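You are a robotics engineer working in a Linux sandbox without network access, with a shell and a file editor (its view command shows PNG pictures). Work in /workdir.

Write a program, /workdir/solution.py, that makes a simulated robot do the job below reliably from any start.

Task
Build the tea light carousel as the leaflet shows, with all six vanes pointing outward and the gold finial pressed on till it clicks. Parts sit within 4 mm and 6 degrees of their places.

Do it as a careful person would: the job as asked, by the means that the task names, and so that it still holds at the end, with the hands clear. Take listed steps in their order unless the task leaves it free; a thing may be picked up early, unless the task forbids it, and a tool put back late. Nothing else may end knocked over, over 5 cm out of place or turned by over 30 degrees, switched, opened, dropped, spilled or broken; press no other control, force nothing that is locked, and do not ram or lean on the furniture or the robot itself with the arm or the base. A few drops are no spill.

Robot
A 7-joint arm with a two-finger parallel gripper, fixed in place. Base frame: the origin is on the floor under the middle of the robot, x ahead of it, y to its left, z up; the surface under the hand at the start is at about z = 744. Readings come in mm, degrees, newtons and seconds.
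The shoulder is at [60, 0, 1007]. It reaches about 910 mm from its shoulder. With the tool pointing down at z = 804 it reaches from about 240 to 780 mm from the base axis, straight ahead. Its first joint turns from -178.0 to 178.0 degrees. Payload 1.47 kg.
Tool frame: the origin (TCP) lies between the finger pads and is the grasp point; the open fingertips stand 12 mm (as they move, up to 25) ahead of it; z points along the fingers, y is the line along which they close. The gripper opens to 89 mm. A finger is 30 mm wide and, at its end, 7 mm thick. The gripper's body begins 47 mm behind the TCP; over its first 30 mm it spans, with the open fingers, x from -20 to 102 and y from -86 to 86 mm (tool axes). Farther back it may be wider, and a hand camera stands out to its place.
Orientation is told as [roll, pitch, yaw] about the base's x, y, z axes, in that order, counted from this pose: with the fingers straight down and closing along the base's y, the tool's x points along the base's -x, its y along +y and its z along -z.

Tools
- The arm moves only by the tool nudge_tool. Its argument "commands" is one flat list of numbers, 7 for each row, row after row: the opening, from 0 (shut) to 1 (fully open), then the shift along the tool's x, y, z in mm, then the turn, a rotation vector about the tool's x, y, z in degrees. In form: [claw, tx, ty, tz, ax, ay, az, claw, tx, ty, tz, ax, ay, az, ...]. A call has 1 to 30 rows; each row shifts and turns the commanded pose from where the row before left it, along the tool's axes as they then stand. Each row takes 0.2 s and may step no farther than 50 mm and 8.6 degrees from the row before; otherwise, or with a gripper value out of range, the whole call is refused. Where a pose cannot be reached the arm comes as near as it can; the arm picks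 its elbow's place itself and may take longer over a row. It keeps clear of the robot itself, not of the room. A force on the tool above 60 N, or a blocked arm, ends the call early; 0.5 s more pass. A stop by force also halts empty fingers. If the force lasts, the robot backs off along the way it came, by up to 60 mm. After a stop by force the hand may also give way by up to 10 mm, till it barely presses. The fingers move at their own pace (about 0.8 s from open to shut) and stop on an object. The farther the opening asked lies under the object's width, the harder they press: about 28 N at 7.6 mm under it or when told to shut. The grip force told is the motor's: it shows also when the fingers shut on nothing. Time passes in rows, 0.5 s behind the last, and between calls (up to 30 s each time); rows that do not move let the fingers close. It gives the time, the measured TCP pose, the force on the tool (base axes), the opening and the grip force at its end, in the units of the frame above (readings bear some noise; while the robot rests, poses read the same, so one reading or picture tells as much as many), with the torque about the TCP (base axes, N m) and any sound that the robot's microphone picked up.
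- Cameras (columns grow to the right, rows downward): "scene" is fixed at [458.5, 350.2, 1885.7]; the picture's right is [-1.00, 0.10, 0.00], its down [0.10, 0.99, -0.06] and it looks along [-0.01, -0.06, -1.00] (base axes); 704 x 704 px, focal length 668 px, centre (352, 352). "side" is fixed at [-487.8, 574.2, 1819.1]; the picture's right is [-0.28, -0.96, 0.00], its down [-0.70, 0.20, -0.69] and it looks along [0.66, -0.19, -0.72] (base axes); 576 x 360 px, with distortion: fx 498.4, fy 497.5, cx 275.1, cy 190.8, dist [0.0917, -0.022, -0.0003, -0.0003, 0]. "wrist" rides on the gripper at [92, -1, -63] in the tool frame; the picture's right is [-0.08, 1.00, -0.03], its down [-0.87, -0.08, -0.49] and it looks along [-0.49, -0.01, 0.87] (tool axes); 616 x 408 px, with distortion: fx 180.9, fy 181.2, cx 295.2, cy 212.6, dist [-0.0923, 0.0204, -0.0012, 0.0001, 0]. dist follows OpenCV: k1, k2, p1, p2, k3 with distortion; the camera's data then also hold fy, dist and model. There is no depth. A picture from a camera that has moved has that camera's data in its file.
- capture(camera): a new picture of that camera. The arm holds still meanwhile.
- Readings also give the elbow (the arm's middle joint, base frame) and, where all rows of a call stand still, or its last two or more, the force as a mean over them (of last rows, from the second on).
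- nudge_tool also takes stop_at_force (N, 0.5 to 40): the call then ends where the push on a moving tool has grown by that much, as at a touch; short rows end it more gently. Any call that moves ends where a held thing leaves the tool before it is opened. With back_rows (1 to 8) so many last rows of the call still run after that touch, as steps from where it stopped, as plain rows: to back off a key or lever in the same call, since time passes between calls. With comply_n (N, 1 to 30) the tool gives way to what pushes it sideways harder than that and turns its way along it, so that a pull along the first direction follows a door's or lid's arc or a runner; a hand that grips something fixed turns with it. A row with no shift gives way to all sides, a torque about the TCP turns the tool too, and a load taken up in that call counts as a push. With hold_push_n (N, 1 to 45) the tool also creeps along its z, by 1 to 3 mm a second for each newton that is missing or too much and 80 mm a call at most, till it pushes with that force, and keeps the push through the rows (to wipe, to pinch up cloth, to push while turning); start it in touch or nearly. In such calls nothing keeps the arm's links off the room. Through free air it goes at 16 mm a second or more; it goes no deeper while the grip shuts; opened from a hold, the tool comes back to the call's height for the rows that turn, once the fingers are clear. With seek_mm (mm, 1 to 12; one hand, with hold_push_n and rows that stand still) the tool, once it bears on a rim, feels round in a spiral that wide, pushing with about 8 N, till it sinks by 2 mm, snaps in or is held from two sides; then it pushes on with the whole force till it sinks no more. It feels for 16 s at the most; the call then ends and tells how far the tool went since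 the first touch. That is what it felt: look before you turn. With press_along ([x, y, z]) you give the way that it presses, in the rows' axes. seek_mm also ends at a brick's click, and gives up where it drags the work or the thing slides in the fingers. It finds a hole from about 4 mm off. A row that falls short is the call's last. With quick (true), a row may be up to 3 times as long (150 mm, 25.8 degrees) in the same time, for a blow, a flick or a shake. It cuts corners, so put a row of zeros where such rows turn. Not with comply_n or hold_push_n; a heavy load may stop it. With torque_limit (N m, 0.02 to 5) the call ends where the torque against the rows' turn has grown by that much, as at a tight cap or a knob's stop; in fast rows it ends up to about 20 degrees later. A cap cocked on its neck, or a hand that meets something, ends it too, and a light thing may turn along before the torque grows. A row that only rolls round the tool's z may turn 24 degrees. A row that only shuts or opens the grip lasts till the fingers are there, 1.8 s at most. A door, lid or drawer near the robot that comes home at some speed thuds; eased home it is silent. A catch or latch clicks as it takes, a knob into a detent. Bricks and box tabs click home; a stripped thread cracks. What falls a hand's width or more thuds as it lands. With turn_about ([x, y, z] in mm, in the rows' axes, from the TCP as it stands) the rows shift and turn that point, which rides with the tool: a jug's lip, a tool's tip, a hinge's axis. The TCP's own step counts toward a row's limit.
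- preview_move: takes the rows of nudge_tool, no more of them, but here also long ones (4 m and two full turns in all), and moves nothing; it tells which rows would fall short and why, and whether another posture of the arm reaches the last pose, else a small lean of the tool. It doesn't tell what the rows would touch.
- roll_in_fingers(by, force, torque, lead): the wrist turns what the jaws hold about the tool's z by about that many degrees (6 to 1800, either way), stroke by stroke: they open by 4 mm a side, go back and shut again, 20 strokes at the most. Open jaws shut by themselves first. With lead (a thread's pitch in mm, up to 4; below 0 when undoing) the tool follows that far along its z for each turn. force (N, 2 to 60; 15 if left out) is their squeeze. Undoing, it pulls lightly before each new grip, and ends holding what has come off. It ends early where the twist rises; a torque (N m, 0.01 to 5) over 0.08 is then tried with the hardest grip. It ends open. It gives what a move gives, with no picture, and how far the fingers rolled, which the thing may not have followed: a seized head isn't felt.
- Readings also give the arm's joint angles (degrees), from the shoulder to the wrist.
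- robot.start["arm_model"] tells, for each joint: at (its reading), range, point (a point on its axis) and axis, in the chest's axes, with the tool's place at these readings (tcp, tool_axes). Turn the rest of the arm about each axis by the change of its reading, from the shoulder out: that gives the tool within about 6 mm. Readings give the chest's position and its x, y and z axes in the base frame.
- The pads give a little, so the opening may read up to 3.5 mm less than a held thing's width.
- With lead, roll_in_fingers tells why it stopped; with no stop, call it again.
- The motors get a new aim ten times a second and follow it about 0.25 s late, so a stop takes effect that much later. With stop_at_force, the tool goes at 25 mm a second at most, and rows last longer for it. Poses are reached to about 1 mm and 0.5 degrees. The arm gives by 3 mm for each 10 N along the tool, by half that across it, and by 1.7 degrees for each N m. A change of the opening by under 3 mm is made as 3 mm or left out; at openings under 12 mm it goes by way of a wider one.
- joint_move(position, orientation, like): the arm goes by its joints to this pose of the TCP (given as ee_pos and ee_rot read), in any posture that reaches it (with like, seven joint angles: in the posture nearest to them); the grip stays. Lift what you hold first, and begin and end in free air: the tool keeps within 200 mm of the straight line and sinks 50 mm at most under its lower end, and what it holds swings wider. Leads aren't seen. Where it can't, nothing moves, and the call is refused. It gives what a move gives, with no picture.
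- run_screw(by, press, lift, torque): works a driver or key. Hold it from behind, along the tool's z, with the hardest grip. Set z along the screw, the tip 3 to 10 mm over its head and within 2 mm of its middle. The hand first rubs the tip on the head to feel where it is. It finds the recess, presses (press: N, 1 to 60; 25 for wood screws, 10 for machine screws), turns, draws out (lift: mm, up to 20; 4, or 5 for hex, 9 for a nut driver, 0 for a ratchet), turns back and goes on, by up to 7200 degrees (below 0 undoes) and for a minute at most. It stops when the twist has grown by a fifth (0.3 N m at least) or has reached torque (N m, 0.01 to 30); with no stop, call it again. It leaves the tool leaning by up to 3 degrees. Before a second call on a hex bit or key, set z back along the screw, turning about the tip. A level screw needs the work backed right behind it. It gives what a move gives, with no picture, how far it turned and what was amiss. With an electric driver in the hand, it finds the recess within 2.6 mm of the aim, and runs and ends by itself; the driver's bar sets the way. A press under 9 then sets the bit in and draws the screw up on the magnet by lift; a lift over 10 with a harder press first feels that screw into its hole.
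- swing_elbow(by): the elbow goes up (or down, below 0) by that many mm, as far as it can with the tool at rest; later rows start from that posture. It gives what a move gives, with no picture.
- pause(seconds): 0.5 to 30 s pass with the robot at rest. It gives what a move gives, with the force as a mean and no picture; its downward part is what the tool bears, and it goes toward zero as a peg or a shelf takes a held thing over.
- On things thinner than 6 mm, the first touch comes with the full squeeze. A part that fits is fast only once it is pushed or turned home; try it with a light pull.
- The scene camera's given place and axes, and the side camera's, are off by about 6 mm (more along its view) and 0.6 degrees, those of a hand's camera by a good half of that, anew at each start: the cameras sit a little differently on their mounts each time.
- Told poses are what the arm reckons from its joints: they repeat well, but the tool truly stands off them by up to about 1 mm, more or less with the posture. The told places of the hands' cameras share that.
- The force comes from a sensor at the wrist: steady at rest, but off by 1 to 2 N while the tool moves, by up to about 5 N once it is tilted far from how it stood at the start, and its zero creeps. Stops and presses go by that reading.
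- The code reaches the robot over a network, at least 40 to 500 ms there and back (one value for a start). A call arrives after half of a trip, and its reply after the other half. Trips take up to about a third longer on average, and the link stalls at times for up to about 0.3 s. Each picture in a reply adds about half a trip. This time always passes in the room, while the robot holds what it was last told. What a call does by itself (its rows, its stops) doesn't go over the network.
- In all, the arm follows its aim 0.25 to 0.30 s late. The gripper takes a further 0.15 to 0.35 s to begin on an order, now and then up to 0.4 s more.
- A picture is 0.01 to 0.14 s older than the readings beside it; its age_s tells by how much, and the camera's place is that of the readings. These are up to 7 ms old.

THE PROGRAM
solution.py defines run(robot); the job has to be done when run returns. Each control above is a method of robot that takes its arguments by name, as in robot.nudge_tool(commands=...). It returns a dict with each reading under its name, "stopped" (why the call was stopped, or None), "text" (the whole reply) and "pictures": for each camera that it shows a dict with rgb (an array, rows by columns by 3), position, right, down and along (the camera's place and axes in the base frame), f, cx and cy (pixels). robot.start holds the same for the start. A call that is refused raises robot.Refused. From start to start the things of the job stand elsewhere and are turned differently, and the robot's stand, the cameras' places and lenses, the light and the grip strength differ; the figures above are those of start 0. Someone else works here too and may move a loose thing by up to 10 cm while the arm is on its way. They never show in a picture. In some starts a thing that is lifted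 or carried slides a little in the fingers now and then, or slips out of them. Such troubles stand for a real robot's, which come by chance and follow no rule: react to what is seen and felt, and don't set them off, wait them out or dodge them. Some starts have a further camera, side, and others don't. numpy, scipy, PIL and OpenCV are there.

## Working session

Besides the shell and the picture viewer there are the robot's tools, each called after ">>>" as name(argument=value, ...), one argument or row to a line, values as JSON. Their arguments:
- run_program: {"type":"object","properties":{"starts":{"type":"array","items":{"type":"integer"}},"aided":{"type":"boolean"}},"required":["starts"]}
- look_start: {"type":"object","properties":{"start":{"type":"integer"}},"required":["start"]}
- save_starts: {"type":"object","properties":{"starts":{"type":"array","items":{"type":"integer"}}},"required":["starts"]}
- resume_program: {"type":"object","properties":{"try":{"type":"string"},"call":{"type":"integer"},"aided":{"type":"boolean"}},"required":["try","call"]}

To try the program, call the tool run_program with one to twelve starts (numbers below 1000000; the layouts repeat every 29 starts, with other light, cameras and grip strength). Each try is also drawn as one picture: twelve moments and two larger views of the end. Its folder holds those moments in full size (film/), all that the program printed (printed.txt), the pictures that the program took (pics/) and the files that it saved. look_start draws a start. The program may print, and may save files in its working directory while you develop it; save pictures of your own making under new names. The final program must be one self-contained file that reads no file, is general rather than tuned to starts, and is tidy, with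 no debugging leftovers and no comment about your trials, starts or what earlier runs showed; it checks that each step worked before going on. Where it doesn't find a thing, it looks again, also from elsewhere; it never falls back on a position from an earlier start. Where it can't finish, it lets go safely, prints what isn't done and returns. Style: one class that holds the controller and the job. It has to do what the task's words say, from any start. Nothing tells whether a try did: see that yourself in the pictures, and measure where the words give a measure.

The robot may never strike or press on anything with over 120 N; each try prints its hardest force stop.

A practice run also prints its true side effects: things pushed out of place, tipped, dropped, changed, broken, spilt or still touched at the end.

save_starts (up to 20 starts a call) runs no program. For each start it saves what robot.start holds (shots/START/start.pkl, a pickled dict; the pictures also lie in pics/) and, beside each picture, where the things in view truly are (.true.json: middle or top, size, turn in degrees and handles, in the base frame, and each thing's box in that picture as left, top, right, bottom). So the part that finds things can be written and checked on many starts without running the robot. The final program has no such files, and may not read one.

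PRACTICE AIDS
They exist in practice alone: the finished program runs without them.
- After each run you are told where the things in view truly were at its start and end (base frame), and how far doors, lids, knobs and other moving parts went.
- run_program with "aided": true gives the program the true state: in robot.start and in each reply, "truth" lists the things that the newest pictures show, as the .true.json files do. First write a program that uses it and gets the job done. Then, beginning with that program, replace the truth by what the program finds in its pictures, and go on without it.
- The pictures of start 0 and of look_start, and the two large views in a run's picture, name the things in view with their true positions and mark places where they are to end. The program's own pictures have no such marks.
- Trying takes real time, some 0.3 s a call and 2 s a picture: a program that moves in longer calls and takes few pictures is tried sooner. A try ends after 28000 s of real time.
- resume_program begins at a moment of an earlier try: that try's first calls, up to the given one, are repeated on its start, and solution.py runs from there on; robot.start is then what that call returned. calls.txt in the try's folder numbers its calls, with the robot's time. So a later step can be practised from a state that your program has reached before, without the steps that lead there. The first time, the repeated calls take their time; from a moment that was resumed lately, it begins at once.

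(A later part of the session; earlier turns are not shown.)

```bash
cd /workdir && sed -n 1060,1560p solution.py
```

```text
    def take_posture(self, pose, posture):
        """Goes to a pose by the joints, unless the arm is there in about that posture. Tells whether it is there."""
        elbows = self.arm.forward([self.joints, posture])[0][:, 3]
        alike = np.linalg.norm(elbows[1] - elbows[0]) < 50 and np.abs(self.joints - posture)[3:].max() < 20
        if not (alike and max(apart(self.tool, pose)) < 4) and self.is_clear(self.sweep(self.joints, posture), 10):
            orientation = Rotation.from_matrix(pose.R @ FINGERS_DOWN).as_euler("xyz", degrees=True)
            with suppress(self.robot.Refused):
                self.note(self.robot.joint_move(position=pose.p.tolist(), orientation=orientation.tolist(), like=posture.tolist()))
                self.aim = pose if max(apart(self.tool, pose)) < 4 and not self.reply["stopped"] else self.tool
                self.check_hold()
                if self.reply["stopped"]:
                    raise Trouble(f"the arm did not get through ({self.reply['stopped']})")
        return max(apart(self.tool, pose)) < 6

    def sweep(self, start, end):
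        """An odd number of tool poses and postures while all joints turn evenly."""
        tips = self.arm.forward(np.linspace(start, end, 9))
        shift = np.linalg.norm(np.diff(tips[0][:, -1], axis=0), axis=1).max()
        angle = np.linalg.norm(turn_of(tips[2][1:] @ tips[2][:-1].transpose(0, 2, 1)), axis=1).max()
        postures = np.linspace(start, end, 2 * int(8 * max(shift / 42, angle / 7.5)) + 3)
        points, _, axes = self.arm.forward(postures)
        return [(Pose(p, R), q) for p, R, q in zip(points[:, -1], axes, postures)]

    def rise(self, pose, posture, height):
        """Tool poses and postures on the way up to a height over the table, drawn in where the reach ends."""
        lift = max(0, self.level + height - pose.p[2])
        tops = [pose.raised(by) for by in np.linspace(0, lift, 1 + int(np.ceil(lift / 40)))]
        postures = self.arm.solve([top.p for top in tops], [top.R for top in tops], posture)[0]
        points, _, axes = self.arm.forward(postures)
        return list(zip([pose] + [Pose(p, R) for p, R in zip(points[1:, -1], axes[1:])], postures))

    # ---- Room ----

    def all(self, name):
        return [thing for thing in self.things if thing.name == name]

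    def loose(self, name):
        return [thing for thing in self.all(name) if thing.bearer is None]

    def the(self, name):
        if not self.all(name):
            raise Trouble(f"the {name} was not found")
        return self.all(name)[0]

    @lru_cache(maxsize=None)
    def hand_points(self, opening):
        """Points on the gripper and its camera, each with a margin."""
        housing = self.camera([0, 0, -15])
        surface = skin(gripper_shape(opening).solids)
        bracket = np.linspace([30, 0, -125], housing, 9)
        margins = np.clip((tip_ahead(opening) - 20 - surface[:, 2]) / 15, 0, 2.5)
        return np.vstack([surface, bracket, housing]), np.r_[margins, np.full(9, 11), 25]

    def gaps(self, tool, posture, opening, ignore=None, laden=False):
        """How near the robot comes to the table and to each thing, up to 25 mm."""
        points, margins = self.hand_points(round(opening))
        centres, radii = self.arm.balls(posture)
        points, margins = np.vstack([tool(points), centres]), np.r_[margins, radii]
        if laden and self.held:
            load = (tool @ self.in_hand)(self.held.kind.shape.edges[::5, 0])
            points, margins = np.vstack([points, load]), np.r_[margins, np.zeros(len(load))]
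        heights = points[:, 2] - margins - self.level
        points, margins = points[heights < 290], margins[heights < 290]
        return np.array([min(heights.min(), 25)] + [thing.distance(points, margins, 25) for thing in self.things
                                                    if thing is not ignore and thing is not self.held])

    def least_gap(self, tool, posture):
        return self.gaps(tool, posture, max(self.width, self.opening), laden=True).min()

    def is_clear(self, leg, least):
        return all(self.least_gap(pose, posture) >= least for pose, posture in leg)

    def choose(self, options, ignore=None, lift=65.0, least=1.0, further=None):
        """The cost and index of the best of some (tool pose, opening, cost) options, by posture and free room.

        After failures the choice is varied."""
        count = len(options)
        poses = [pose for pose, _, _ in options]
        poses += [above(pose, lift) for pose in poses]
        postures, awkward = self.arm.solve([pose.p for pose in poses], [pose.R for pose in poses])
        bounds = np.maximum(awkward[:count], awkward[count:]) + [cost for _, _, cost in options]
        bounds += max(self.failures - 1, 0) * 2 * self.chance.random(count)
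        keep, scored = 40 if further else 1, []
        for index in np.argsort(bounds):
            if not np.isfinite(bounds[index]) or len(scored) >= keep and bounds[index] >= scored[keep - 1][0]:
                break
            gaps = self.gaps(poses[index], postures[index], options[index][1], ignore)
            if gaps.min() >= least and lift:
                gaps = np.minimum(gaps, self.gaps(poses[count + index], postures[count + index], options[index][1], ignore))
            if gaps.min() >= least:
                scored = sorted(scored + [(bounds[index] + (8 / gaps - 8 / 25).sum(), index)])
        if further:
            totals = ((cost + further(index), index) for cost, index in scored)
            scored = sorted(islice((total for total in totals if np.isfinite(total[0])), 25))
        return scored[0] if scored else (np.inf, None)

    # ---- Seeing ----

    def look(self, camera="wrist"):
        view = View(self.robot.capture(camera=camera)["pictures"][camera], self.tint)
        if camera == "wrist":
            self.tool = view.pose @ self.camera.inv()
        view = view.moved(view.pose @ self.mounts[camera])
        view.robot = [(gripper_shape(round(self.width)), self.tool)]
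        return view

    def look_from_beside(self, pose):
        """A wrist picture from a clear place next to a tool pose, for a second line of sight."""
        options = [(beside(pose, ahead, across).raised(higher), self.opening, abs(ahead) / 40 + higher / 40)
                   for ahead, across in ((0, 60), (0, -60), (60, 0), (-60, 0)) for higher in (0, 30, 80)]
        index = self.choose(options, lift=0, least=20)[1]
        self.travel(pose if index is None else options[index][0])
        return self.look()

    def blockers(self, thing, but=()):
        """What may hide a thing."""
        return [(other.kind.shape, other.pose) for other in self.things if other not in (thing, self.held, *but)
                and np.linalg.norm(other.middle - thing.middle) < other.kind.shape.radius + thing.kind.shape.radius + 120]

    def hidden_by_robot(self, view, posture):
        points, _, axes = self.arm.forward(posture)
        centres, radii = self.arm.balls(posture)
        gripper = Pose(points[0, -1], axes[0])([[0, 0, -50], self.camera.p])
        return view.balls_mask(np.vstack([centres, gripper]), np.r_[radii + 15, 95, 45])

    def parking_places(self):
        """Folded poses to either side, first the one that hides less of the table from the scene camera."""
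        view = View(self.robot.start["pictures"]["scene"])
        table = view.table_mask()
        ahead = azimuth_of(view.on_level([np.argwhere(table).mean(0)[::-1]], self.level)[0] - self.arm.shoulder)
        places = []
        for azimuth in np.clip([ahead - 80, ahead + 80], -95, 95):
            pose = Pose(self.arm.shoulder + 265 * toward(azimuth) + 80 * UP, hand(azimuth, 20))
            posture = self.arm.solve(pose.p, pose.R)[0][0]
            places.append(((table & self.hidden_by_robot(view, posture)).sum(), pose))
        return [pose for _, pose in sorted(places, key=lambda scored: scored[0])]

    def viewpoint(self, point, distance, azimuth, lean):
        """A clear pose, near the one asked for, from which the wrist camera looks at a point."""
        options = []
        for turned, leaned, farther in product((0, -20, 20, -45, 45), (0, -12, 12), (0, 40, 90, 150)):
            R = hand(azimuth + turned, lean + leaned)
            pose = Pose(point - R @ self.camera([0, 0, distance + farther]), R)
            options.append((pose, self.opening, abs(turned) / 30 + abs(leaned) / 15 + farther / 50))
        index = self.choose(options, lift=0, least=25)[1]
        return None if index is None else options[index][0]

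    def overviews(self):
        """Pictures of the table, each with the mask of what the robot hides, from one place after another."""
        for pose in self.parking_places():
            self.travel(pose)
            view = self.look("scene")
            rim = cv2.convexHull(cv2.findNonZero(view.table_mask().astype(np.uint8)))[:, 0]
            self.table = view.on_level(rim, self.level)[:, :2].astype(np.float32)
            yield view, self.hidden_by_robot(view, self.joints)
        sights = [(base.middle + 60 * toward(azimuth), 240, azimuth, 10)
                  for base in self.all("base") for azimuth in azimuth_of(base.pose.p) + np.array([-140, -40, 40, 140])]
        sights += [((self.arm.shoulder + radius * toward(azimuth)) * [1, 1, 0] + self.level * UP, 380, azimuth, -25)
                   for azimuth, radius in product(range(-100, 101, 40), (380, 640))]
        for sight in sights:
            pose = self.viewpoint(*sight) if self.inside_table(sight[0]) > -50 else None
            if pose:
                self.travel(pose)
                view = self.look()
                yield view, view.gripper_mask(3)

    def inside_table(self, point):
        return cv2.pointPolygonTest(self.table, (float(point[0]), float(point[1])), True)

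    def survey(self, wanted):
        """Finds what has moved or is not known yet; for the wanted kinds it looks all over the table."""
        for count, (view, hidden) in enumerate(self.overviews()):
            if count == 0 and self.all("base"):
                self.track_base(view)
                for bearer in self.all("hub") + (self.all("turntable") if self.next_part() in ("tree", None) else []):
                    self.track_riders(bearer, view, hidden)
                self.things = [thing for thing in self.things if thing.bearer or thing is self.held
                               or thing.name == "base" or not view.lacks(thing, hidden, 0.45)]
            self.read_table(view, hidden)
            if all(len(self.all(name)) == self.kinds[name].count for name in (wanted if count else self.kinds)):
                break

    def track_base(self, view):
        base = self.the("base")
        score, pose = view.slide(base.kind, base.pose, view.paints["red"], 130)
        if score > 0.3 and apart(pose, base.pose)[0] > 8:
            base.move_to(view.best_turn(base.kind, pose, ()))
            base.seen_close = False

    def track_riders(self, bearer, view, hidden):
        """Follows the hub by its vanes or the turntable by its trees, should it have spun, and forgets those that are gone."""
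        riders, scored = [thing for thing in bearer.riders if thing.name != "finial"], []
        for thing in self.things:
            if thing not in riders and thing.middle[2] > bearer.middle[2] + 20:
                hidden = hidden | view.covered_by(thing.kind.shape.solids, thing.pose, 2)
        for angle in range(0, 360, 3) if riders else [0]:
            pose = bearer.pose @ Pose(R=rz(angle))
            shares = [view.share(rider.kind, pose @ bearer.pose.inv() @ rider.pose, hidden) for rider in riders]
            scored.append(((np.nan_to_num(shares, nan=0.5) + 0.12 * (angle == 0)).sum(), pose))
        bearer.move_to(best(scored)[1])
        for rider in riders:
            if view.lacks(rider, hidden, 0.2):
                bearer.riders.remove(rider)
                self.things.remove(rider)

    def unexplained(self, view, kind, but=None):
        """The mask of a picture without the known things, save for flat ones on which a thing of a kind would show."""
        free = np.ones(view.size[::-1], bool)
        for thing in self.things:
            solids, grow = thing.kind.shape.solids, 2
            flat = thing.name in ("base", "turntable", "hub", "rack", "block") or thing.name == "tea light" and thing.bearer
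            if flat and thing.kind.paint != kind.paint:
                solids, grow = [solid for solid in solids if kind.paint == "gold" and solid.paint in ("gold", "wood")], 1
            if thing is not but:
                free &= ~view.covered_by(solids, thing.pose, grow)
        return free

    def read_table(self, view, hidden):
        """Adds the missing things that a picture shows. With a holder, the wooden parts are read anew."""
        table = view.table_mask()
        for kind in self.kinds.values():
            paint = view.paints[kind.paint] * ~hidden * (True if kind.name in ("leaflet", "spindle") else table)
            while len(self.all(kind.name)) < kind.count:
                pose = self.likeliest(view, kind, paint * self.unexplained(view, kind), hidden)
                if not pose:
                    break
                if kind.name in ("rack", "block"):
                    self.things = [thing for thing in self.things if thing.kind.paint != "wood" or thing.seen_close]
                reaches = (5, 4, 3, 2, 1.5) if kind.name == "leaflet" else (2, 1.5, 1)
                self.things.append(Thing(kind, fit([view], kind.shape, pose, [3, 3, 0.01, 0.01, 0.01, 3], reaches=reaches).pose))

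    def likeliest(self, view, kind, likeness, hidden):
        """The likeliest pose for a kind of thing, if there is one; after failures less will do.

        What is seen from a low angle at the table's edge may be the floor, so it counts less."""
        scored = []
        for score, pose in view.search(kind, likeness, self.level):
            if kind.name in STEPS and unit(view.at - pose.p)[2] < 0.7 and self.inside_table(pose(kind.shape.middle)) < 20:
                score -= 0.3
            if kind.name == "vane" and pose.R[2, 2] > 0.99:
                score += 0.15 if self.over_rack(pose) else -1
            if kind.name in (*DISCS, "spindle") and pose.R[2, 2] < 0.5 and not (self.failures and kind.name == self.next_part()):
                continue
            if score > (0.45 if self.failures < 3 else 0.28) and not (kind.name == "spindle" and pose.R[2, 2] > 0.9):
                scored.append((score - 0.1 * (abs(pose.R[2, 2] - kind.rests[0].R[2, 2]) > 0.5), pose))
        for block in self.all("block") if kind.name == "spindle" else ():
            if view.slide(kind, block.pose @ kind.rests[0], likeness, 3)[0] > 0.2:
                scored.append((2, block.pose @ kind.rests[0]))
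        if self.calibrated and kind.name == self.next_part():
            seats = [self.seat_pose(kind.name, slot) for slot in self.free_slots(kind.name)]
            scored += [(0.5, seat) for seat in seats if view.share(kind, seat, hidden) > 0.65]
< truncated lines 252-253 >
...else None

    def mirages_at(self, kind, pose):
        """How often a close look has found no such thing there."""
        return sum(name == kind.name and np.linalg.norm(middle - pose(kind.shape.middle)) < 15 for name, middle in self.mirages)

    def miss(self, thing):
        self.mirages.append((thing.name, thing.middle))
        if not thing.bearer and thing.name != "base":
            self.things.remove(thing)
        raise Trouble(f"a {thing.name} is not where it was seen")

    def over_rack(self, pose):
        return any((np.abs(rack.pose.inv()(pose.p)[:2]) < [150, 14]).all() for rack in self.all("rack"))

    def sight_base(self, view, guess):
        """The base's pose from one picture alone: first by its red patch, then by all its edges."""
        kind, blockers = self.kinds["base"], self.blockers(self.the("base"))
        disc = Shape(kind.shape.solids[:1], creases=False)
        pose = view.slide(kind, guess, view.paints["red"], 50)[1]
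        pose = fit([view.painted("red")], disc, pose, [9, 9, 9, 0.3, 0.3, 0.01], blockers, reaches=(12, 9, 7, 5, 3, 2)).pose
        pose = view.best_turn(kind, pose, blockers)
        starts = [pose.shifted(share * (pose.p - view.at) + drop * view.R[:, 1]) for share in (-0.03, -0.015, 0, 0.015)
                  for drop in (-2, 0)]
        return max((fit([view], kind.shape, start, [9, 9, 9, 3, 3, 3], blockers) for start in starts),
                   key=lambda result: result.support)

    def calibrate(self):
        """Looks at the base from all round, for the wrist camera's mount, the kit's size and the table's height."""
        base, sights = self.the("base"), []
        outward = azimuth_of(base.pose.p - self.arm.shoulder)
        for turned, lean, distance in ((-135, 20, 220), (-75, -10, 330), (-25, 20, 210), (0, -25, 240), (50, 0, 360),
                                       (90, 25, 220), (140, -5, 230)):
            pose = self.viewpoint(base.middle, distance, outward + turned, lean)
            if pose:
                self.travel(pose)
                view = self.look()
                sight = self.sight_base(view, base.pose)
                if sight.support > 0.4:
                    sights.append((view.pose, sight))
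        if len(sights) < 4:
            raise Trouble("the base was not seen well enough")
        first = sights[0][1].pose

        def unpack(x):
            return Pose(x[:3], turn(x[3:6])), Pose(first.p + x[6:9], rz(azimuth_of(first.R[:, 0]) + x[9])), 1 + x[10] / 100

        def miss(expected, sight):
            quarters = np.round(azimuth_of((expected.R.T @ sight.pose.R)[:, 0]) / 90)
            twist = np.r_[expected.p - sight.pose.p, turn_of(expected.R @ rz(90 * quarters) @ sight.pose.R.T)]
            spread = sight.covariance + np.diag([0.3, 0.3, 0.3, 0.08, 0.08, 0.08]) ** 2
            return np.linalg.solve(np.linalg.cholesky(spread), twist)

        def misses(x):
            mount, pose, growth = unpack(x)
            out = [x[:6] / [4, 4, 5, 0.4, 0.4, 0.4]]
            for camera, sight in sights:
                seen = (camera @ mount).inv() @ pose
                out.append(miss(camera @ Pose(seen.p / growth, seen.R), sight))
            return np.concatenate(out)

        result = least_squares(misses, least_squares(misses, np.zeros(11)).x, loss="cauchy", f_scale=2.5)
        if (np.abs(result.fun[6:]).reshape(-1, 6).max(1) < 5).sum() < 4:
            raise Trouble("the sights of the base do not agree")
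        self.mounts["wrist"], pose, growth = unpack(result.x)
        self.scale *= growth
        self.kinds = make_kinds(self.scale)
        for thing in self.things:
            thing.kind = self.kinds[thing.name]
            if thing is not base:
                thing.move_to(thing.pose.shifted(pose.p - base.pose.p))
        base.move_to(pose)
        base.seen_close, self.level = True, pose.p[2]
        self.travel(self.parking_places()[0])
        view = self.look("scene")
        seen = view.slide(base.kind, pose, view.paints["red"], 40)[1]
        seen = fit([view], base.kind.shape, seen, [20, 20, 20, 0.01, 0.01, 1], self.blockers(base)).pose
        self.mounts["scene"] = self.mounts["scene"] @ view.pose.inv() @ pose @ seen.inv() @ view.pose

    def ways_to_lie(self, thing, rests, turns):
        """For each of some ways in which a loose part may lie at its place: poses, turned by some angles."""
        heading = azimuth_of(thing.pose.R[:, 2 if thing.name in ROUND else 0])
        floor = self.level + BASE_TOP * self.scale * (self.off_base(thing) < 0)
        for rest in rests:
            if rest.p[2] < 25 or rest in thing.kind.slants or thing.name == "vane" and self.over_rack(thing.pose):
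                yield [Pose([*thing.middle[:2], floor], rz(heading + turned)) @ thing.kind.centred(rest)
                       for turned in (turns if abs(rest.R[2, 2]) < 0.9999 else [0])]

    def sunk(self, points):
        """How deep points lie in the table or in the base."""
        base = self.the("base")
        return max(self.level - points[:, 2].min(), -base.kind.shape.solids[0].distance(base.pose.inv()(points)).min())

    def which_way_up(self, kind, pose, views):
        """A part's pose, turned over if a tea light's wick does not show, or if a vane's peg shows on the other side."""
        def wood_at_peg(pose):
            stem, peg, blade = kind.shape.solids
            masks = [view.covered_by([peg], pose, 0) & ~view.covered_by([stem, blade], pose, 1) for view in views]
            return sum((view.paints["wood"][mask & ~view.gripper_mask(2)] - 0.25).sum() for view, mask in zip(views, masks))

        if kind.name == "vane":
            turned = pose @ Pose(R=rx(180))
            return turned if wood_at_peg(turned) > wood_at_peg(pose) + 12 and self.sunk(turned(kind.shape.corners)) < 6 else pose
        if kind.name != "tea light":
            return pose
        wick = lathe([(2, 15 * self.scale), (2, 19 * self.scale)], "grey")
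        toward_eye, away = sorted((pose, pose @ resting(2 * kind.shape.middle[2], roll=180)), key=lambda each: -each.inv()(views[-1].at)[2])
        votes = [view.is_plain(wick, toward_eye) for view in views if unit(toward_eye.inv()(view.at))[2] > 0.35]
        return toward_eye if False in votes else away if True in votes else pose

    def recognise(self, thing, views, reach=30, least=0.38):
        """Finds a thing in close pictures, near where it was seen. Tells whether it is there.

        With two pictures it is also found where it lies or leans on something."""
        kind, blockers = thing.kind, self.blockers(thing)
        likeness = {view: np.where(self.unexplained(view, kind, thing) & ~view.gripper_mask(1),
                                   view.paints[kind.paint], np.float32(0.3)) for view in views}

        def judged(pose, spread):
            if thing.name in ROUND and kind.period:
                pose = views[-1].best_turn(kind, fit(views, kind.shape, pose, spread, blockers).pose, blockers)
            result = fit(views, kind.shape, pose, spread, blockers, reaches=(4, 3, 2, 1.5, 1, 1))
            colour = np.mean([view.slide(kind, result.pose, likeness[view], 0)[0] for view in views])
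            sunk = np.clip(self.sunk(result.pose(kind.shape.corners)) - 4, 0, 10) if loose else 0
            return result.support + 0.3 * colour - 0.15 * (spread is LEANING) - 0.03 * sunk, result.pose

        def triangulated(pose):
            other, face = views[-2].slide(kind, pose, likeness[views[-2]], 40)[1], np.vstack(kind.face(pose)).mean(0)
            rays = np.stack([unit(views[-1].at - pose(face)), unit(other(face) - views[-2].at)], 1)
            return pose.shifted(np.clip(np.linalg.pinv(rays)[0] @ (other.p - pose.p), -25, 90) * rays[:, 0])

        def slid(poses):
            return best(views[-1].slide(kind, pose, likeness[views[-1]], reach) for pose in poses)[1]

        loose = thing.name in STEPS and not thing.bearer
        scored = [judged(thing.pose, spread) for spread in (SLIDING, LEANING)[:len(views)]]
        scored.append(judged(slid([thing.pose]), SLIDING))
        if loose and not (thing.name in ROUND and abs(thing.pose.R[2, 2]) > 0.999):
            scored += [judged(slid(poses), SLIDING) for poses in self.ways_to_lie(thing, kind.rests, range(-12, 13, 3))]
        if loose and len(views) > 1 and best(scored)[0] < 0.8:
            for rests, spread in ((kind.rests, SLIDING), (kind.slants, LEANING)):
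                for pose in map(slid, self.ways_to_lie(thing, rests, range(0, 360, 6))):
                    scored += [judged(pose, spread), judged(triangulated(pose), LEANING)]
            for roll in (0, 180) if thing.name == "vane" else (0,):
                scored.append(judged(best(scored)[1] @ Pose(R=rx(roll)), LEANING))
        score, pose = best(scored)
        if score > least:
            thing.move_to(self.which_way_up(kind, pose, views) if loose and len(views) > 1 else pose)
            thing.seen_close = True
        return score > least

    def check_neighbours(self, thing, view):
        """Looks whether the things round one are still in their places, and makes those more exact."""
        for other in self.things:
            near = np.linalg.norm(other.middle - thing.middle) < other.kind.shape.radius + 110
            if not near or other.bearer or other is thing or other.name == "leaflet":
                continue
            if view.shows(other.pose(other.kind.shape.corners)).mean() < 0.7:
                continue
            gone = view.lacks(other, view.gripper_mask(3), 0.1) and not self.mirages_at(other.kind, other.pose)
            if gone and not any(shape.hides(pose.inv()([other.middle]), pose.inv()(view.at), 8)[0] for shape, pose in self.blockers(other)):
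                self.miss(other)
            if not other.seen_close:
                self.recognise(other, [view], reach=12, least=0.7)

    def look_at_hold(self):
        """Takes a picture and updates how the held part sits in the fingers.

        The part counts as slid when a new pose suits this picture better and the hold's first picture worse."""
        view, shape = self.look(), self.held.kind.shape
        self.held.move_to(self.tool @ self.in_hand)
        now = view.behind(self.blockers(self.held)).within(self.tool)
        first, pose = self.hold = self.hold or (now, self.in_hand)
        result = fit([first, now], shape, self.in_hand, [0.3, 0.8, 0.3, 0.8, 0.5, 0.8], prior=pose)
        shown, unhindered = (len(shape.seen_edges(pose, now, blockers)) for blockers in (now.robot, now.robot[:1]))
        if first is not now and shown > min(0.85 * unhindered, 50):
            ray = unit((pose(shape.middle) - now.at) * [1, 0, 1])
            across, spread = ry(90) @ ray, np.diag([0, 0.5, 0, 1, 6, 1])
            spread[:3, 0], spread[:3, 2] = 4 * across, 0.6 * ray
            starts = [Pose(slid * across, ry(tipped)) @ result.pose for slid in (-6, -3, 0, 3, 6) for tipped in (-6, 0, 6)]
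            fits = [fit([now], shape, start, spread, prior=pose, reaches=(4, 3, 2, 1.5, 1, 1)) for start in starts]
            for slid in range(6, 49, 6) if self.held.name == "spindle" else ():
                spread[:3, :3], spread[4, 4] = pose.R * [0.7, 0.7, 4], 0.7
                fits.append(fit([now], shape, result.pose @ Pose(-slid * UP), spread, reaches=(4, 3, 2, 1.5, 1, 1)))
            changes = [(each, min(sum(apart(each.pose, pose)), 12)) for each in fits]
            free, change = max(changes, key=lambda pair: pair[0].support - 0.006 * pair[1])
            gain = fit([first, now], shape, free.pose, [1] * 6, reaches=(1,)).supports - result.supports
            if gain[1] > 0.06 + 0.008 * change and gain[1] - gain[0] > 0.2:
                result, self.hold = free, (now, free.pose)
            if result.supports[-1] < 0.15:
                raise Trouble(f"the {self.held.name} sits badly in the fingers")
        self.in_hand = result.pose
        return view.behind([(shape, self.tool @ self.in_hand)])

    def lookouts(self, bearer, over):
        """Clear poses to either side of a tool pose, from which the hand and its load hide the least of the bearer."""
        shape, blockers, camera = bearer.with_riders(), self.blockers(bearer, bearer.riders), self.hold[0]
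        least = min(8, self.least_gap(over, self.joints) - 0.5)

        def clear(pose):
            way = self.straight(over, pose)
            return way and self.is_clear(way, least)

        def merit(pose):
            hand_and_load = [(gripper_shape(round(self.width)), pose), (self.held.kind.shape, pose @ self.in_hand)]
            seen = shape.seen_edges(bearer.pose, camera.moved(pose @ camera.pose), hand_and_load + blockers)
            return len(seen) * (120 + abs((pose.p - over.p) @ over.R[:, 1]) - (pose.p - over.p)[2])

        for side in (1, -1):
            poses = [beside(over, ahead, side * across).raised(higher)
                     for ahead, across, higher in product((-40, 0, 40), (0, 30, 60), (0, 25))]
            yield next(filter(clear, sorted(poses, key=merit, reverse=True)), over)

    def measure_bearer(self, bearer, views):
        """Updates the pose of a built-in part that takes the next one; it has some play and may have spun."""
        kind, shape, blockers = bearer.kind, bearer.with_riders(), self.blockers(bearer, bearer.riders)
        tilt = 0.6 if bearer.bearer else 0.05

        def fitted(pose):
            height = self.seat_pose(bearer.name, 0).p[2] if bearer.bearer else self.level
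            upright = Pose([*pose.p[:2], height], rz(azimuth_of(pose.R[:, 0])))
            return fit(views, shape, pose, [2, 2, 0.3, tilt, tilt, 3 if kind.period else 0.01], blockers, upright,
                       reaches=(4, 3, 2, 1.5, 1, 1))

        def doubt(result):
            spun = azimuth_of(results[0].pose.R.T @ result.pose.R[:, 0])
            return 0 if result is results[0] else 0.3 if abs(spun) > 30 and abs(wrap(spun, kind.period)) < 4 else 0.05

        results = [fitted(bearer.pose)]
        if results[0].supports.max() < 0.5:
            results += [fitted(bearer.pose.shifted(4 * toward(azimuth))) for azimuth in range(0, 360, 60)]
        if kind.period and len(views) < 3:
            pose = max(results, key=lambda each: each.supports.sum()).pose
            results += [fitted(view.best_turn(kind, pose, blockers, shape if bearer.bearer else None)) for view in views]
        result = max(results, key=lambda each: each.supports.sum() - doubt(each))
        if result.supports.max() < 0.3:
            raise Trouble(f"the {bearer.name} is not where it was")
        bearer.move_to(result.pose)

    # ---- Planning ----

    @cached_property
    def grasps_of_vanes(self):
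        return vane_grasps(self.kinds["vane"].shape)

    def grasps(self, name, pose):
        return self.grasps_of_vanes if name == "vane" else round_grasps(name, self.scale, pose.R[2, 2])

    def free_swings(self, vane):
```

```bash
cd /workdir && sed -n 1560,1860p solution.py
```

```text
    def free_swings(self, vane):
        """The swinging grasps that push a vane into nothing. An upright one stands in a hole and cannot swing."""
        grasps = swinging_grasps(vane.kind.shape, vane.pose) if vane.pose.R[2, 2] < 0.98 else ()
        return [grasp for grasp in grasps if self.intrusion(vane, vane.pose @ grasp.swing) < 1]

    def seat_pose(self, name, slot):
        seat = STEPS[name]
        turned = Pose(R=rz(360 * slot / self.kinds[name].count))
        return self.the(seat.bearer).pose @ turned @ Pose(self.scale * np.array([seat.orbit, 0, seat.height]))

    def free_slots(self, name):
        return sorted(set(range(self.kinds[name].count)) - {thing.slot for thing in self.all(name)})

    @staticmethod
    def spins(name, grasp):
        """The grasp, turned about the part's axis in all the ways that come to the same."""
        return [grasp._replace(pose=Pose(R=rz(a)) @ grasp.pose) for a in range(0, 360, 15 if name in ROUND else 360)]

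    def plan_placing(self, name, grasp, least=1.0):
        """The cost, slot and tool pose of the best way to seat a part held by that grasp.

        Far slots go first, while there is room, and no peg of the turntable is left on the far side."""
        ways, options = [], []
        for slot, spun in product(self.free_slots(name), self.spins(name, grasp)):
            seat = self.seat_pose(name, slot)
            pose, outward = seat.raised(grasp.short) @ spun.pose, unit(seat.p - self.arm.shoulder)
            cost = -(seat.p - self.the(STEPS[name].bearer).pose.p) @ (outward * [1, 1, 0]) / 10
            if name == "turntable":
                cost = (wrap(azimuth_of((pose @ grasp.pose.inv()).R[:, 0]) - azimuth_of(outward) - 45, 90) / 12) ** 2
            ways.append((slot, pose))
            options.append((pose, grasp.width + RELEASE, cost))
        cost, index = self.choose(options, lift=STEPS[name].depth * self.scale + 40, least=least)
        return (cost, *ways[index]) if index is not None else (cost, None, None)

    def plan_picking(self, thing, for_seating=True):
        """The cost and the grasp of the best way to pick a thing up, so that it can also be seated if asked."""
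        grasps = [grasp for grasp in self.grasps(thing.name, thing.pose) if grasp.firm or not for_seating]
        if thing.name == "vane" and not for_seating:
            grasps += self.free_swings(thing)
        ways = [(number, spun) for number, grasp in enumerate(grasps) for spun in self.spins(thing.name, grasp)]
        poses = [thing.pose @ grasp.pose for _, grasp in ways]
        costs = [grasp.cost + apart(pose, self.tool)[1] / 300 for pose, (_, grasp) in zip(poses, ways)]

        @lru_cache(maxsize=None)
        def placing(number):
            return self.plan_placing(thing.name, grasps[number])[0] if for_seating else 0

        cost, index = self.choose([(pose, grasp.opening, cost) for pose, (_, grasp), cost in zip(poses, ways, costs)],
                                  thing, further=lambda index: placing(ways[index][0]))
        return cost, None if index is None else ways[index][1]

    # ---- Handling ----

    def approach(self, thing, for_seating):
        """Brings the open fingers over a thing and looks at it from two places.

        Gives the grasp (None if there is none), whether it allows seating, and the pictures."""
        views = []
        while True:
            for direct in (True, False) if for_seating else (False,):
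                grasp = self.plan_picking(thing, direct)[1]
                if grasp:
                    break
            if grasp:
                over, self.opening = above(thing.pose @ grasp.pose, 65), grasp.opening
                distance, angle = apart(over, self.tool)
            if views and (not grasp or distance < 20 and angle < 8):
                return grasp, direct, views
            if len(views) > 2:
                self.travel(over)
                return grasp, direct, views
            if not grasp:
                over = self.viewpoint(thing.middle, 190, azimuth_of(thing.middle - self.arm.shoulder), -25)
                if not over:
                    raise Trouble(f"the {thing.name} cannot be reached")
            if not views:
                views.append(self.look_from_beside(over))
            self.travel(over)
            views.append(self.look())
            if not self.recognise(thing, views):
                self.miss(thing)
            self.check_neighbours(thing, views[-1])

    def grip(self, thing, grasp, views):
        """Comes down on a thing, looks once more and shuts the fingers on it."""
        self.glide(above(thing.pose @ grasp.pose, 65), above(thing.pose @ grasp.pose, 20), pace=15)
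        views, tilt = views[-2:] + [self.look()], {"vane": 2.5, "spindle": 0.7}.get(thing.name, 0.1)
        result = fit(views, thing.kind.shape, thing.pose, [2, 2, 0.8, tilt, tilt, 2], self.blockers(thing))
        if result.supports[-1] < 0.2:
            self.miss(thing)
        thing.move_to(result.pose)
        pose = thing.pose @ grasp.pose
        if not self.feel((above(pose, 16), 4), (above(pose, 4), 4), (pose, 1.5)):
            if apart(pose, self.tool)[0] > 3.5:
                raise Trouble(f"the fingers met something on their way to the {thing.name}")
        for opening in grasp.width + GENTLY if thing.name == "tea light" else [0]:
            self.set_fingers(opening)
            if opening < grasp.width and self.reply["grip_force"] > 1.2:
                break
        least = min(grasp.width / 2, 6) if thing.name == "vane" else grasp.width - 7
        if not least < self.width < grasp.width + 3.5 or self.reply["grip_force"] < 1.2:
            self.set_fingers(grasp.opening)
            raise Trouble(f"the fingers missed the {thing.name}")

    def pick(self, thing, grasp, views):
        self.grip(thing, grasp, views)
        if grasp.swing:
            thing.move_to(thing.pose @ grasp.swing)
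            grasp = grasp._replace(width=self.width)
        self.held, self.grasp, self.in_hand, self.hold = thing, grasp, self.tool.inv() @ thing.pose, None
        if thing.name == "vane" and 8 < self.width < 2.1 * STEM_HALF * self.scale:
            self.in_hand = squared(self.in_hand)
        self.look_at_hold()
        if thing.name == "spindle" and thing.pose.R[2, 2] > 0.9:
            self.feel((self.aim.shifted((SPINDLE_FOOT + 3) * thing.pose.R[:, 2]), 4), force=15)
        self.glide(*self.way_out(), pace=6)

    def way_out(self):
        """Waypoints that lift the held part. From under the turntable or the vanes it is drawn out sideways."""
        load = self.in_hand(self.held.kind.shape.edges[::3, 0])
        built = [thing for thing in self.things if thing.bearer or thing.riders]
        roofs = [thing for thing in built if thing.name in ("turntable", "vane") and thing.pose.p[2] > self.held.middle[2]]

        def is_open(pose):
            return all(roof.distance(pose(load), np.zeros(len(load)), 8) >= 8 for roof in roofs)

        def scraping(way):
            poses = [pose for a, b in zip([self.aim, *way], way) for pose in between(a, b, 4)]
            points = np.array([pose(load) for pose in poses])
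            gaps = [solid.distance(thing.pose.inv()(points)).min(1) for thing in built for solid in thing.kind.shape.solids]
            gaps += [self.gaps(pose, self.joints, self.width) for pose in poses]
            return (np.minimum(np.concatenate(gaps) - 4, 0) ** 2).sum() + len(poses)

        ways = []
        for height, azimuth in () if is_open(self.aim) else product((45, 30, 20, 12, 5), range(0, 360, 20)):
            start = self.aim.raised(height)
            ends = [pose for pose in between(start, start.shifted(200 * toward(azimuth)), 10) if is_open(pose)]
            if ends and self.straight(start, ends[0]):
                ways.append([start, ends[0], ends[0].raised(45 - height)])
        return min(ways, key=scraping, default=[self.aim.raised(45)])

    def let_go(self, opening, rise):
        self.held = None
        self.set_fingers(opening)
        self.glide(above(self.aim, 15), above(self.aim, rise), pace=12)

    def carrying(self, target, like):
        """The tool pose that brings the held part to a target; a round part stays turned as in the pose like."""
        if self.held.name in ROUND:
            R = target.R.T @ like.R @ self.in_hand.R
            target = target @ Pose(R=rz(azimuth_of([R[0, 0] + R[1, 1], R[1, 0] - R[0, 1]])))
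        return target @ self.in_hand.inv()

    def place(self):
        """Seats the held part and checks that it sits there."""
        thing, seat = self.held, STEPS[self.held.name]
        bearer, depth = self.the(seat.bearer), seat.depth * self.scale
        held_as = self.grasp._replace(pose=self.in_hand.inv(), short=self.grasp.short + 1)
        _, slot, planned = self.plan_placing(thing.name, held_as, least=0.1)
        if planned is None:
            raise Trouble(f"there is no room to seat the {thing.name} as it is held")

        def over(height, aside=(0, 0)):
            return beside(self.carrying(self.seat_pose(thing.name, slot) @ Pose(height * UP), planned), *aside)

        self.travel(over(depth + 40))
        for asides in SEARCH:
            views = []
            for pose in list(self.lookouts(bearer, over(depth + 40))):
                self.glide(over(depth + 40), pose, pace=25)
                views.append(self.look_at_hold())
            self.measure_bearer(bearer, views)
            self.glide(over(depth + 40), pace=25)
            if not self.feel((over(depth + 7), 5), force=6):
                raise Trouble(f"the {thing.name} met something over its seat")
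            self.measure_bearer(bearer, views + [self.look_at_hold()])
            if any(self.insert(partial(over, aside=aside), depth) for aside in asides):
                break
        else:
            raise Trouble(f"the {thing.name} did not go in")
        seated, left = over(0) @ self.in_hand, (self.tool.p - over(0).p)[2]
        self.let_go(self.grasp.width + RELEASE, depth + 40)
        self.check_seat(thing, seated, left)

    def insert(self, over, depth):
        """Lowers the held part by feel, slowly at the mouth and at the bottom. Tells whether it went in."""
        def left():
            return (self.tool.p - over(0).p)[2]

        end = self.grasp.short or -2
        legs = [(over(depth + 3), 2), (over(max(depth - 5, end)), 1.2)]
        if depth > end + 15:
            legs.append((over(end + 6), 5))
        if not self.feel(*legs, (over(end), 1.5)) and end + 4.5 < left() < depth - 2:
            self.feel((over(end), 1.5), force=9)
        enough = 3 if self.held.name == "vane" else max(0.62 * depth, min(depth - 10, 25), self.grasp.short + 2)
        if left() < enough:
            return True
        self.glide(self.aim.raised(3), over(depth + 4), pace=8)
        return False

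    def check_seat(self, thing, seated, left):
        """Looks whether a part that was let go so far above its seat now sits there; if not, it stays a loose one."""
        bearer = self.the(STEPS[thing.name].bearer)
        thing.move_to(seated.raised(max(left, 0)))
        views = [self.look(), self.look_from_beside(self.aim)]
        if bearer.name in ("turntable", "hub"):
            bearer.riders.append(thing)
            try:
                self.measure_bearer(bearer, views)
            finally:
                bearer.riders.remove(thing)
            seats = [self.seat_pose(thing.name, slot) for slot in self.free_slots(thing.name)]
            seated = min(seats, key=lambda seat: apart(seat, thing.pose)[0])
        fits = [fit(views, thing.kind.shape, seated.raised(height), [1.5, 1.5, 1.5, 4, 4, 4], self.blockers(thing))
                for height in np.arange(0, max(left, 0) + 4, 3)]
        result = best((each.support - 0.01 * (each.pose.p - seated.p)[2], each) for each in fits)[1]
        thing.move_to(result.pose)
        if result.support > 0.3:
            self.count_as_built(thing)

    def slot_under(self, thing):
        """The free slot that a part is in line with, the seat's pose and the part's height over it."""
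        for slot in self.free_slots(thing.name):
            seat = self.seat_pose(thing.name, slot)
            if thing.name in ROUND:
                seat = seat @ Pose(R=rz(azimuth_of(seat.R.T @ thing.pose.R[:, 0])))
            off, tilt = seat.inv()(thing.pose.p), apart(seat, thing.pose)[1]
            if np.hypot(*off[:2]) < 4 and off[2] > -4 and tilt < 12:
                return slot, seat, off[2] + 0.3 * tilt * (thing.name == "tea light")
        return None, None, np.inf

    def count_as_built(self, thing):
        """Counts a part as built in if it sits in a free slot. Tells whether it does."""
        slot, seat, height = self.slot_under(thing)
        if height < (0.75 * STEPS["finial"].depth if thing.name == "finial" else 3.4):
            thing.move_to(seat)
            thing.bearer, thing.slot = self.the(STEPS[thing.name].bearer), slot
            thing.bearer.riders.append(thing)
        return thing.bearer is not None

    def push_home(self, thing, grasp, views):
        """Grips a part that sticks part way in its seat and pushes it down; a pull might take its bearer along."""
        seat = self.slot_under(thing)[1]
        self.grip(thing, grasp, views)
        self.feel((self.aim.raised((seat.p - thing.pose.p)[2] - 2), 1.2), force=10)
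        self.let_go(grasp.width + RELEASE, 60)
        self.check_seat(thing, seat, (thing.pose.p - seat.p)[2])

    def room_around(self, thing, points):
        """How far points are from the table's edge and from each other thing, up to 100 mm."""
        gaps = [other.distance(points, np.zeros(len(points)), 100) for other in self.things if other is not thing]
        return np.array([self.inside_table(points.mean(0)) - 20, *gaps])

    def intrusion(self, thing, pose):
        """How much deeper than now a thing would get into the room of another if it were at a pose."""
        now, then = (np.minimum(self.room_around(thing, each(thing.kind.shape.edges[::5, 0])), 3) for each in (thing.pose, pose))
        return (now - then).max()

    def free_spots(self):
        """Some roomy places on the table, in easy reach."""
        scored = []
        for azimuth, distance in product(range(-110, 111, 4), range(340, 601, 30)):
            spot = (self.arm.shoulder + distance * toward(azimuth)) * [1, 1, 0] + self.level * UP
            room = self.room_around(self.held, spot[None]).min()
            if room > 40:
                scored.append((abs(distance - 480) / 6 + np.linalg.norm(spot - self.tool.p) / 25 - room, spot))
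        spots = []
        for _, spot in sorted(scored, key=lambda each: each[0]):
            if all(np.linalg.norm(spot - other) > 60 for other in spots):
                spots.append(spot)
        return spots[:6]

    @staticmethod
    def ways_to_put_down(kind):
        """How a part may be let go over the table and how it then lies; those that leave it upright come first.

        A part that the hand cannot turn far enough is let go aslant, so that it tips the rest of the way."""
        rests = [rest for rest in kind.rests if kind.grounded(rest).p[2] > rest.p[2] - 3]
        aslant = {"vane": product([0], (35, 42, 50, 58, 66, 72), [-30]), "spindle": product([0], (80, 70, 60, 50), [0])}
        ways = [(rest.raised(height), rest) for height in ((0, 10) if kind.name == "vane" else [0]) for rest in rests]
        for height, pitch, roll in product(range(0, 71, 14), (30, 54), [0]) if kind.name in DISCS else aslant.get(kind.name, ()):
            ways.append((kind.grounded(resting(0, pitch, roll)).raised(height), rests[0]))
        return sorted(ways, key=lambda way: -round(way[1].R[2, 2]))

    def put_down(self):
        """Lays the held part on a free spot, turned so that it is easy to pick up again."""
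        thing, kind, opening = self.held, self.held.kind, min(self.grasp.width + 34, FULL_OPENING)
        ways = self.ways_to_put_down(kind)
        outline = kind.centred(ways[-1][1])(kind.shape.edges[::7, 0])
        places = [Pose(spot, rz(yaw)) for spot in self.free_spots() for yaw in range(0, 360, 15)]
        places = [place for place in places if self.room_around(thing, place(outline)).min() > 15]

        def tool_poses(rest, grasp):
            upright = min(self.spins(thing.name, grasp), key=lambda spun: (rest @ spun.pose).R[2, 2])
            return [(place @ kind.centred(rest) @ upright.pose).raised(2) for place in places]

        for offered, rest in ways if places else ():
            easiest = min(self.grasps(thing.name, rest), key=lambda grasp: grasp.cost + 12 * tool_poses(rest, grasp)[0].R[2, 2])
            later, poses = tool_poses(rest, easiest), tool_poses(offered, self.grasp._replace(pose=self.in_hand.inv()))
            costs = self.arm.solve([pose.p for pose in later], [pose.R for pose in later])[1] + np.arange(len(later)) / 100
```

```bash
cd /workdir && sed -n 1860,2131p solution.py
```

```text
            costs = self.arm.solve([pose.p for pose in later], [pose.R for pose in later])[1] + np.arange(len(later)) / 100
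            index = self.choose([(pose, opening, cost) for pose, cost in zip(poses, costs)],
                                further=lambda index: min(self.choose([(later[index], easiest.opening, 0)])[0], 30))[1]
            if index is not None:
                break
        else:
            raise Trouble(f"there is no room to put the {thing.name} down")
        self.travel(poses[index].raised(65))
        self.feel((poses[index].raised(8), 5), (poses[index].raised(-2), 1.5), force=3)
        thing.move_to(places[index] @ kind.centred(rest))
        self.let_go(opening, 65)

    def pushes(self, thing):
        """Pushes for which a part has room, each with the pose that it leads to; the most promising first.

        A vane that is pushed at an end only goes along its length."""
        axis, scored = azimuth_of(thing.pose.R[:, 2 if thing.name in ROUND else 0]), []
        for angle in range(0, 360, 15):
            way = drift = toward(axis + angle)
            if thing.name == "vane" and abs(wrap(angle, 180)) < 40:
                drift = toward(axis) * (toward(axis) @ way) ** 3
            for length in (54, 108, 162) if angle % 180 == 0 else [54]:
                poses = between(thing.pose, thing.pose.shifted(length * drift), 18)
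                intrusion, end = max(self.intrusion(thing, pose) for pose in poses), poses[-1]
                cost = length / 10 + intrusion + (np.linalg.norm(end.p - self.arm.shoulder) / 100 - 5.5) ** 2
                cost += 2 * self.failures * self.chance.random() - self.room_around(thing, end.p[None]).min() / 3
                if intrusion < 15:
                    scored.append((cost, (length * way, end)))
        return [push for _, push in sorted(scored, key=lambda each: each[0])]

    def can_grip_at(self, thing, pose):
        was = thing.pose
        thing.move_to(pose)
        grasp = self.plan_picking(thing, False)[1]
        thing.move_to(was)
        return grasp is not None

    def plan_pushing(self, thing, shift):
        """Where the shut fingertips come down behind a part and where they end, if they have room.

        They aim at a vane's stem, which stands highest."""
        target, heading = thing.pose([5, 0, 0]) if thing.name == "vane" else thing.middle, azimuth_of(shift)
        frame, ends, options = Pose(target * [1, 1, 0], rz(heading)), [], []
        x, y, z = (frame.inv() @ thing.pose)(thing.kind.shape.edges[:, 0]).T
        for aside, turned in product((-9, 0, 9), range(0, 360, 45)):
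            rear = x[np.abs(y - aside) < 15].min()
            height = max(z[(np.abs(y - aside) < 15) & (x < rear + 8)].mean() - 8, z.min() + 3, self.level + 3)
            for lean, back in product((20, 0, -15, -30, -45), (12, 25, 45)):
                tip = frame @ Pose([rear - back, aside, height + abs(lean) / 4], hand(turned, lean)) @ Pose(-tip_ahead(0) * UP)
                options.append((tip, abs(aside) / 4 + abs(lean) / 10 + abs(wrap(turned - 90, 180)) / 20 + back / 20))
                ends.append(tip.shifted(shift + (back - 7) * unit(shift)))

        def on_the_way(index):
            return max(self.choose([(pose, 0, 0)], thing)[0] for pose in between(options[index][0], ends[index], 25))

        at_end = self.arm.solve([end.p for end in ends], [end.R for end in ends])[1]
        index = self.choose([(tip, 0, cost + more) for (tip, cost), more in zip(options, at_end)], further=on_the_way)[1]
        return None if index is None else (options[index][0], ends[index])

    def best_push(self, thing):
        """The first push that can be made and frees the part, or else the first that can be made."""
        paths = []
        for shift, pose in self.pushes(thing):
            if path := self.plan_pushing(thing, shift):
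                if self.can_grip_at(thing, pose):
                    return path
                paths.append(path)
        if not paths:
            raise Trouble(f"the {thing.name} cannot be reached")
        return paths[0]

    def push_clear(self, thing):
        """Pushes a part that cannot be gripped where it lies to a better place, and finds it again."""
        (start, end), self.opening = self.best_push(thing), 0
        self.travel(start.raised(65))
        if self.feel((start.raised(20), 5), (start, 2.5)):
            self.feel((end, 4), force=8)
        self.glide(self.aim.shifted(8 * unit(start.p - end.p)), self.aim.raised(65), pace=12, exactly=False)
        self.things.remove(thing)
        self.survey([thing.name])

    def press_finial(self):
        """Presses the finial's ball with the shut fingertips, harder and harder, until it clicks."""
        finial = self.the("finial")
        ball = finial.pose([0, 0, (FINIAL_TOP - BALL_RADIUS) * self.scale])
        outward = azimuth_of(ball - self.arm.shoulder)
        options = []
        for turned, lean in product(range(0, 360, 15), (0, 8, -8)):
            pose = Pose(ball, hand(outward + turned, lean)) @ Pose(-(tip_ahead(0) + BALL_RADIUS * self.scale) * UP)
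            options.append((pose, 0, abs(wrap(turned, 180)) / 20 + abs(lean) / 4 + apart(pose, self.tool)[1] / 200))
        index = self.choose(options, finial)[1]
        if index is None:
            raise Trouble("the finial cannot be reached")
        pose, self.opening = options[index][0], 0
        self.travel(pose.raised(35))
        if self.feel((pose.raised(5), 5), (pose.raised(-6), 1.2), force=3):
            raise Trouble("the finial is not on the hub")
        for force in (10, 18, 26, 34, 40, 45):
            if not self.clicked:
                self.follow([self.aim] * 6, hold_push_n=force, press_along=(-UP @ self.aim.R).tolist())
        self.follow([self.aim.raised(by) for by in (10, 20, 30, 45, 45, 45)])
        self.aim = self.tool
        if not self.clicked:
            raise Trouble("the finial did not click")

    def spindle_lean(self):
        """Where the hub stands off the base's axis, by a look from two sides."""
        base, hub, views = self.the("base"), self.the("hub"), []
        for turned in (-60, 60):
            self.travel(self.viewpoint(hub.middle, 220, azimuth_of(base.pose.p - self.arm.shoulder) + turned, -10) or self.aim)
            views.append(self.look())
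        for bearer in (base, hub):
            self.measure_bearer(bearer, views)
        return (hub.pose.p - base.pose.p) * [1, 1, 0]

    def straighten(self, off):
        """Closes the fingers loosely round the finial's ball, a little beyond the base's axis, to right the spindle."""
        finial, width = self.the("finial"), 2 * BALL_RADIUS * self.scale + 1
        ball = [*self.the("base").pose.p[:2], finial.pose.p[2] + (FINIAL_TOP - BALL_RADIUS) * self.scale] - off / 4
        options = [(Pose(ball, hand(azimuth_of(off) + 90 + turned, lean)) @ Pose((5 - tip_ahead(width)) * UP), width + 18,
                    abs(wrap(turned, 180)) / 5 + abs(lean) / 5) for turned, lean in product(range(0, 360, 15), (0, 10, -10))]
        index = self.choose(options, finial, least=4)[1]
        if index is None:
            raise Trouble("the finial cannot be reached")
        pose, self.opening, _ = options[index]
        self.travel(pose.raised(45))
        if not self.feel((pose.raised(20), 5), (pose, 2.5), force=3):
            raise Trouble("the fingers met something on their way to the finial")
        for opening in (width + 8, width + 4, width):
            self.set_fingers(opening)
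        self.let_go(width + 10, 45)

    def finish(self):
        """Rights the spindle, which the first vanes tip in its socket, and looks whether all parts are still in place."""
        leans = [self.spindle_lean()]
        while np.linalg.norm(leans[-1]) > 1 + 0.5 * len(leans):
            if len(leans) > 3:
                raise Trouble("the spindle still leans")
            self.straighten(sum(leans))
            leans.append(self.spindle_lean())
        self.survey([])
        self.finished = not self.next_part()

    def turn_needed(self, name, point):
        """The least turn of a part's bearer that brings a free slot round toward a point."""
        axis = self.the(STEPS[name].bearer).pose.p
        return min((wrap(azimuth_of(point - axis) - azimuth_of(self.seat_pose(name, slot).p - axis))
                    for slot in self.free_slots(name)), key=abs)

    def turn_bearer(self, name, angle):
        """Turns the turntable by a tree or the hub by a vane, by 50 degrees at most."""
        bearer = self.the(STEPS[name].bearer)
        rider = min((thing for thing in bearer.riders if thing.name == name), key=self.reach_to)
        grasp, _, views = self.approach(rider, False)
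        if not grasp:
            raise Trouble(f"the {bearer.name} cannot be turned")
        self.grip(rider, grasp, views)
        hold = bearer.pose.inv() @ self.aim
        self.follow([bearer.pose @ Pose(R=rz(a)) @ hold for a in np.linspace(0, np.clip(angle, -50, 50), 20)], stop_at_force=8)
        bearer.move_to(self.aim @ hold.inv())
        self.let_go(grasp.width + RELEASE, 65)

    # ---- The job ----

    def reach_to(self, thing):
        return np.linalg.norm(thing.middle - self.arm.shoulder)

    def off_base(self, thing):
        base = self.the("base")
        return np.hypot(*(thing.middle - base.middle)[:2]) - base.kind.shape.radius

    def within_reach(self, name):
        """Whether a free slot can be reached with one of the usual grasps."""
        grasps = sorted((grasp for grasp in self.grasps(name, Pose()) if grasp.firm), key=lambda grasp: grasp.cost)
        return any(np.isfinite(self.plan_placing(name, grasp)[0]) for grasp in grasps[:20])

    def build_in(self, name):
        """Brings one part of that name nearer to its place.

        One on or next to the carousel goes first. Far vanes go before near ones, as the fan will bar the way to them."""
        if self.held:
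            return self.place() if self.grasp.firm else self.put_down()
        if len(self.all(name)) < self.kinds[name].count and self.failures < 2 or not self.loose(name):
            raise Trouble(f"a {name} was not found")
        order = -1 if name == "vane" else 1
        loose = sorted(self.loose(name), key=lambda thing: (min(self.off_base(thing), 70), order * self.reach_to(thing)))
        astray = self.off_base(loose[0]) < 0
        can_turn = name in ("tree", "vane") and len(loose) < len(self.all(name))
        if can_turn and not astray and not self.within_reach(name):
            return self.turn_bearer(name, self.turn_needed(name, self.arm.shoulder))
        thing = loose[0 if astray else max(self.failures - 1, 0) % len(loose)]
        grasp, direct, views = self.approach(thing, True)
        if self.count_as_built(thing):
            return None
        if not grasp:
            under_vanes = can_turn and name == "vane" and self.off_base(thing) < 60
            angle = self.turn_needed(name, thing.pose.p) if under_vanes else 0
            return self.turn_bearer(name, angle) if abs(angle) > 12 else self.push_clear(thing)
        if name != "tea light" and self.slot_under(thing)[2] < STEPS[name].depth * self.scale - 2:
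            return self.push_home(thing, grasp, views)
        self.pick(thing, grasp, views)
        return self.place() if direct else self.put_down()

    def next_part(self):
        return next(filter(self.free_slots, STEPS), None)

    def next_step(self):
        """The words for the first step that is not done, and its action."""
        if not self.calibrated:
            return "finding the base", self.prepare
        if not self.free_slots("finial") and not self.clicked:
            return "pressing the finial on", self.press_finial
        if name := self.next_part():
            return f"{name} ({len(self.free_slots(name))} to go)", partial(self.build_in, name)
        return None if self.finished else ("setting the spindle upright", self.finish)

    def prepare(self):
        self.things = []
        self.survey(TALL)
        self.check_tall_things()
        self.calibrate()
        self.things = self.all("base")
        self.survey(self.kinds)
        self.check_tall_things()
        self.calibrated = True

    def check_tall_things(self):
        """The arm does not come down before it knows what stands in its way, unless that cannot be found at all."""
        for name in TALL if self.failures < 4 else ():
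            self.the(name)

    def recover(self):
        """Draws the hand back, puts down what it holds and looks at the table afresh."""
        with suppress(*TROUBLES):
            self.feel((above(self.aim, 50), 5), force=12)
        if self.held:
            with suppress(*TROUBLES):
                self.put_down()
        if self.calibrated and not self.held:
            with suppress(*TROUBLES):
                self.survey([self.next_part() or "base"])

    def withdraw(self):
        """Lowers what is still held till it touches, lets go and parks the arm."""
        if self.held:
            with suppress(*TROUBLES):
                self.feel((self.aim.raised(self.level - self.aim.p[2]), 3), force=3)
                self.let_go(self.grasp.opening, 65)
        for pose in self.parking_places():
            with suppress(*TROUBLES):
                return self.travel(pose)

    def run(self):
        tries, failures = Counter(), Counter()
        while step := self.next_step():
            words, action = step
            tries[words] += 1
            self.failures = failures[words]
            if tries[words] + failures[words] > TRIES:
                print(f"Not done: {words} and the steps after it.")
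                break
            try:
                action()
            except TROUBLES as trouble:
                print(f"{words}: {trouble}.")
                self.failures = failures[words] = failures[words] + 1
                self.recover()
        self.withdraw()


def run(robot):
    Carousel(robot).run()
```

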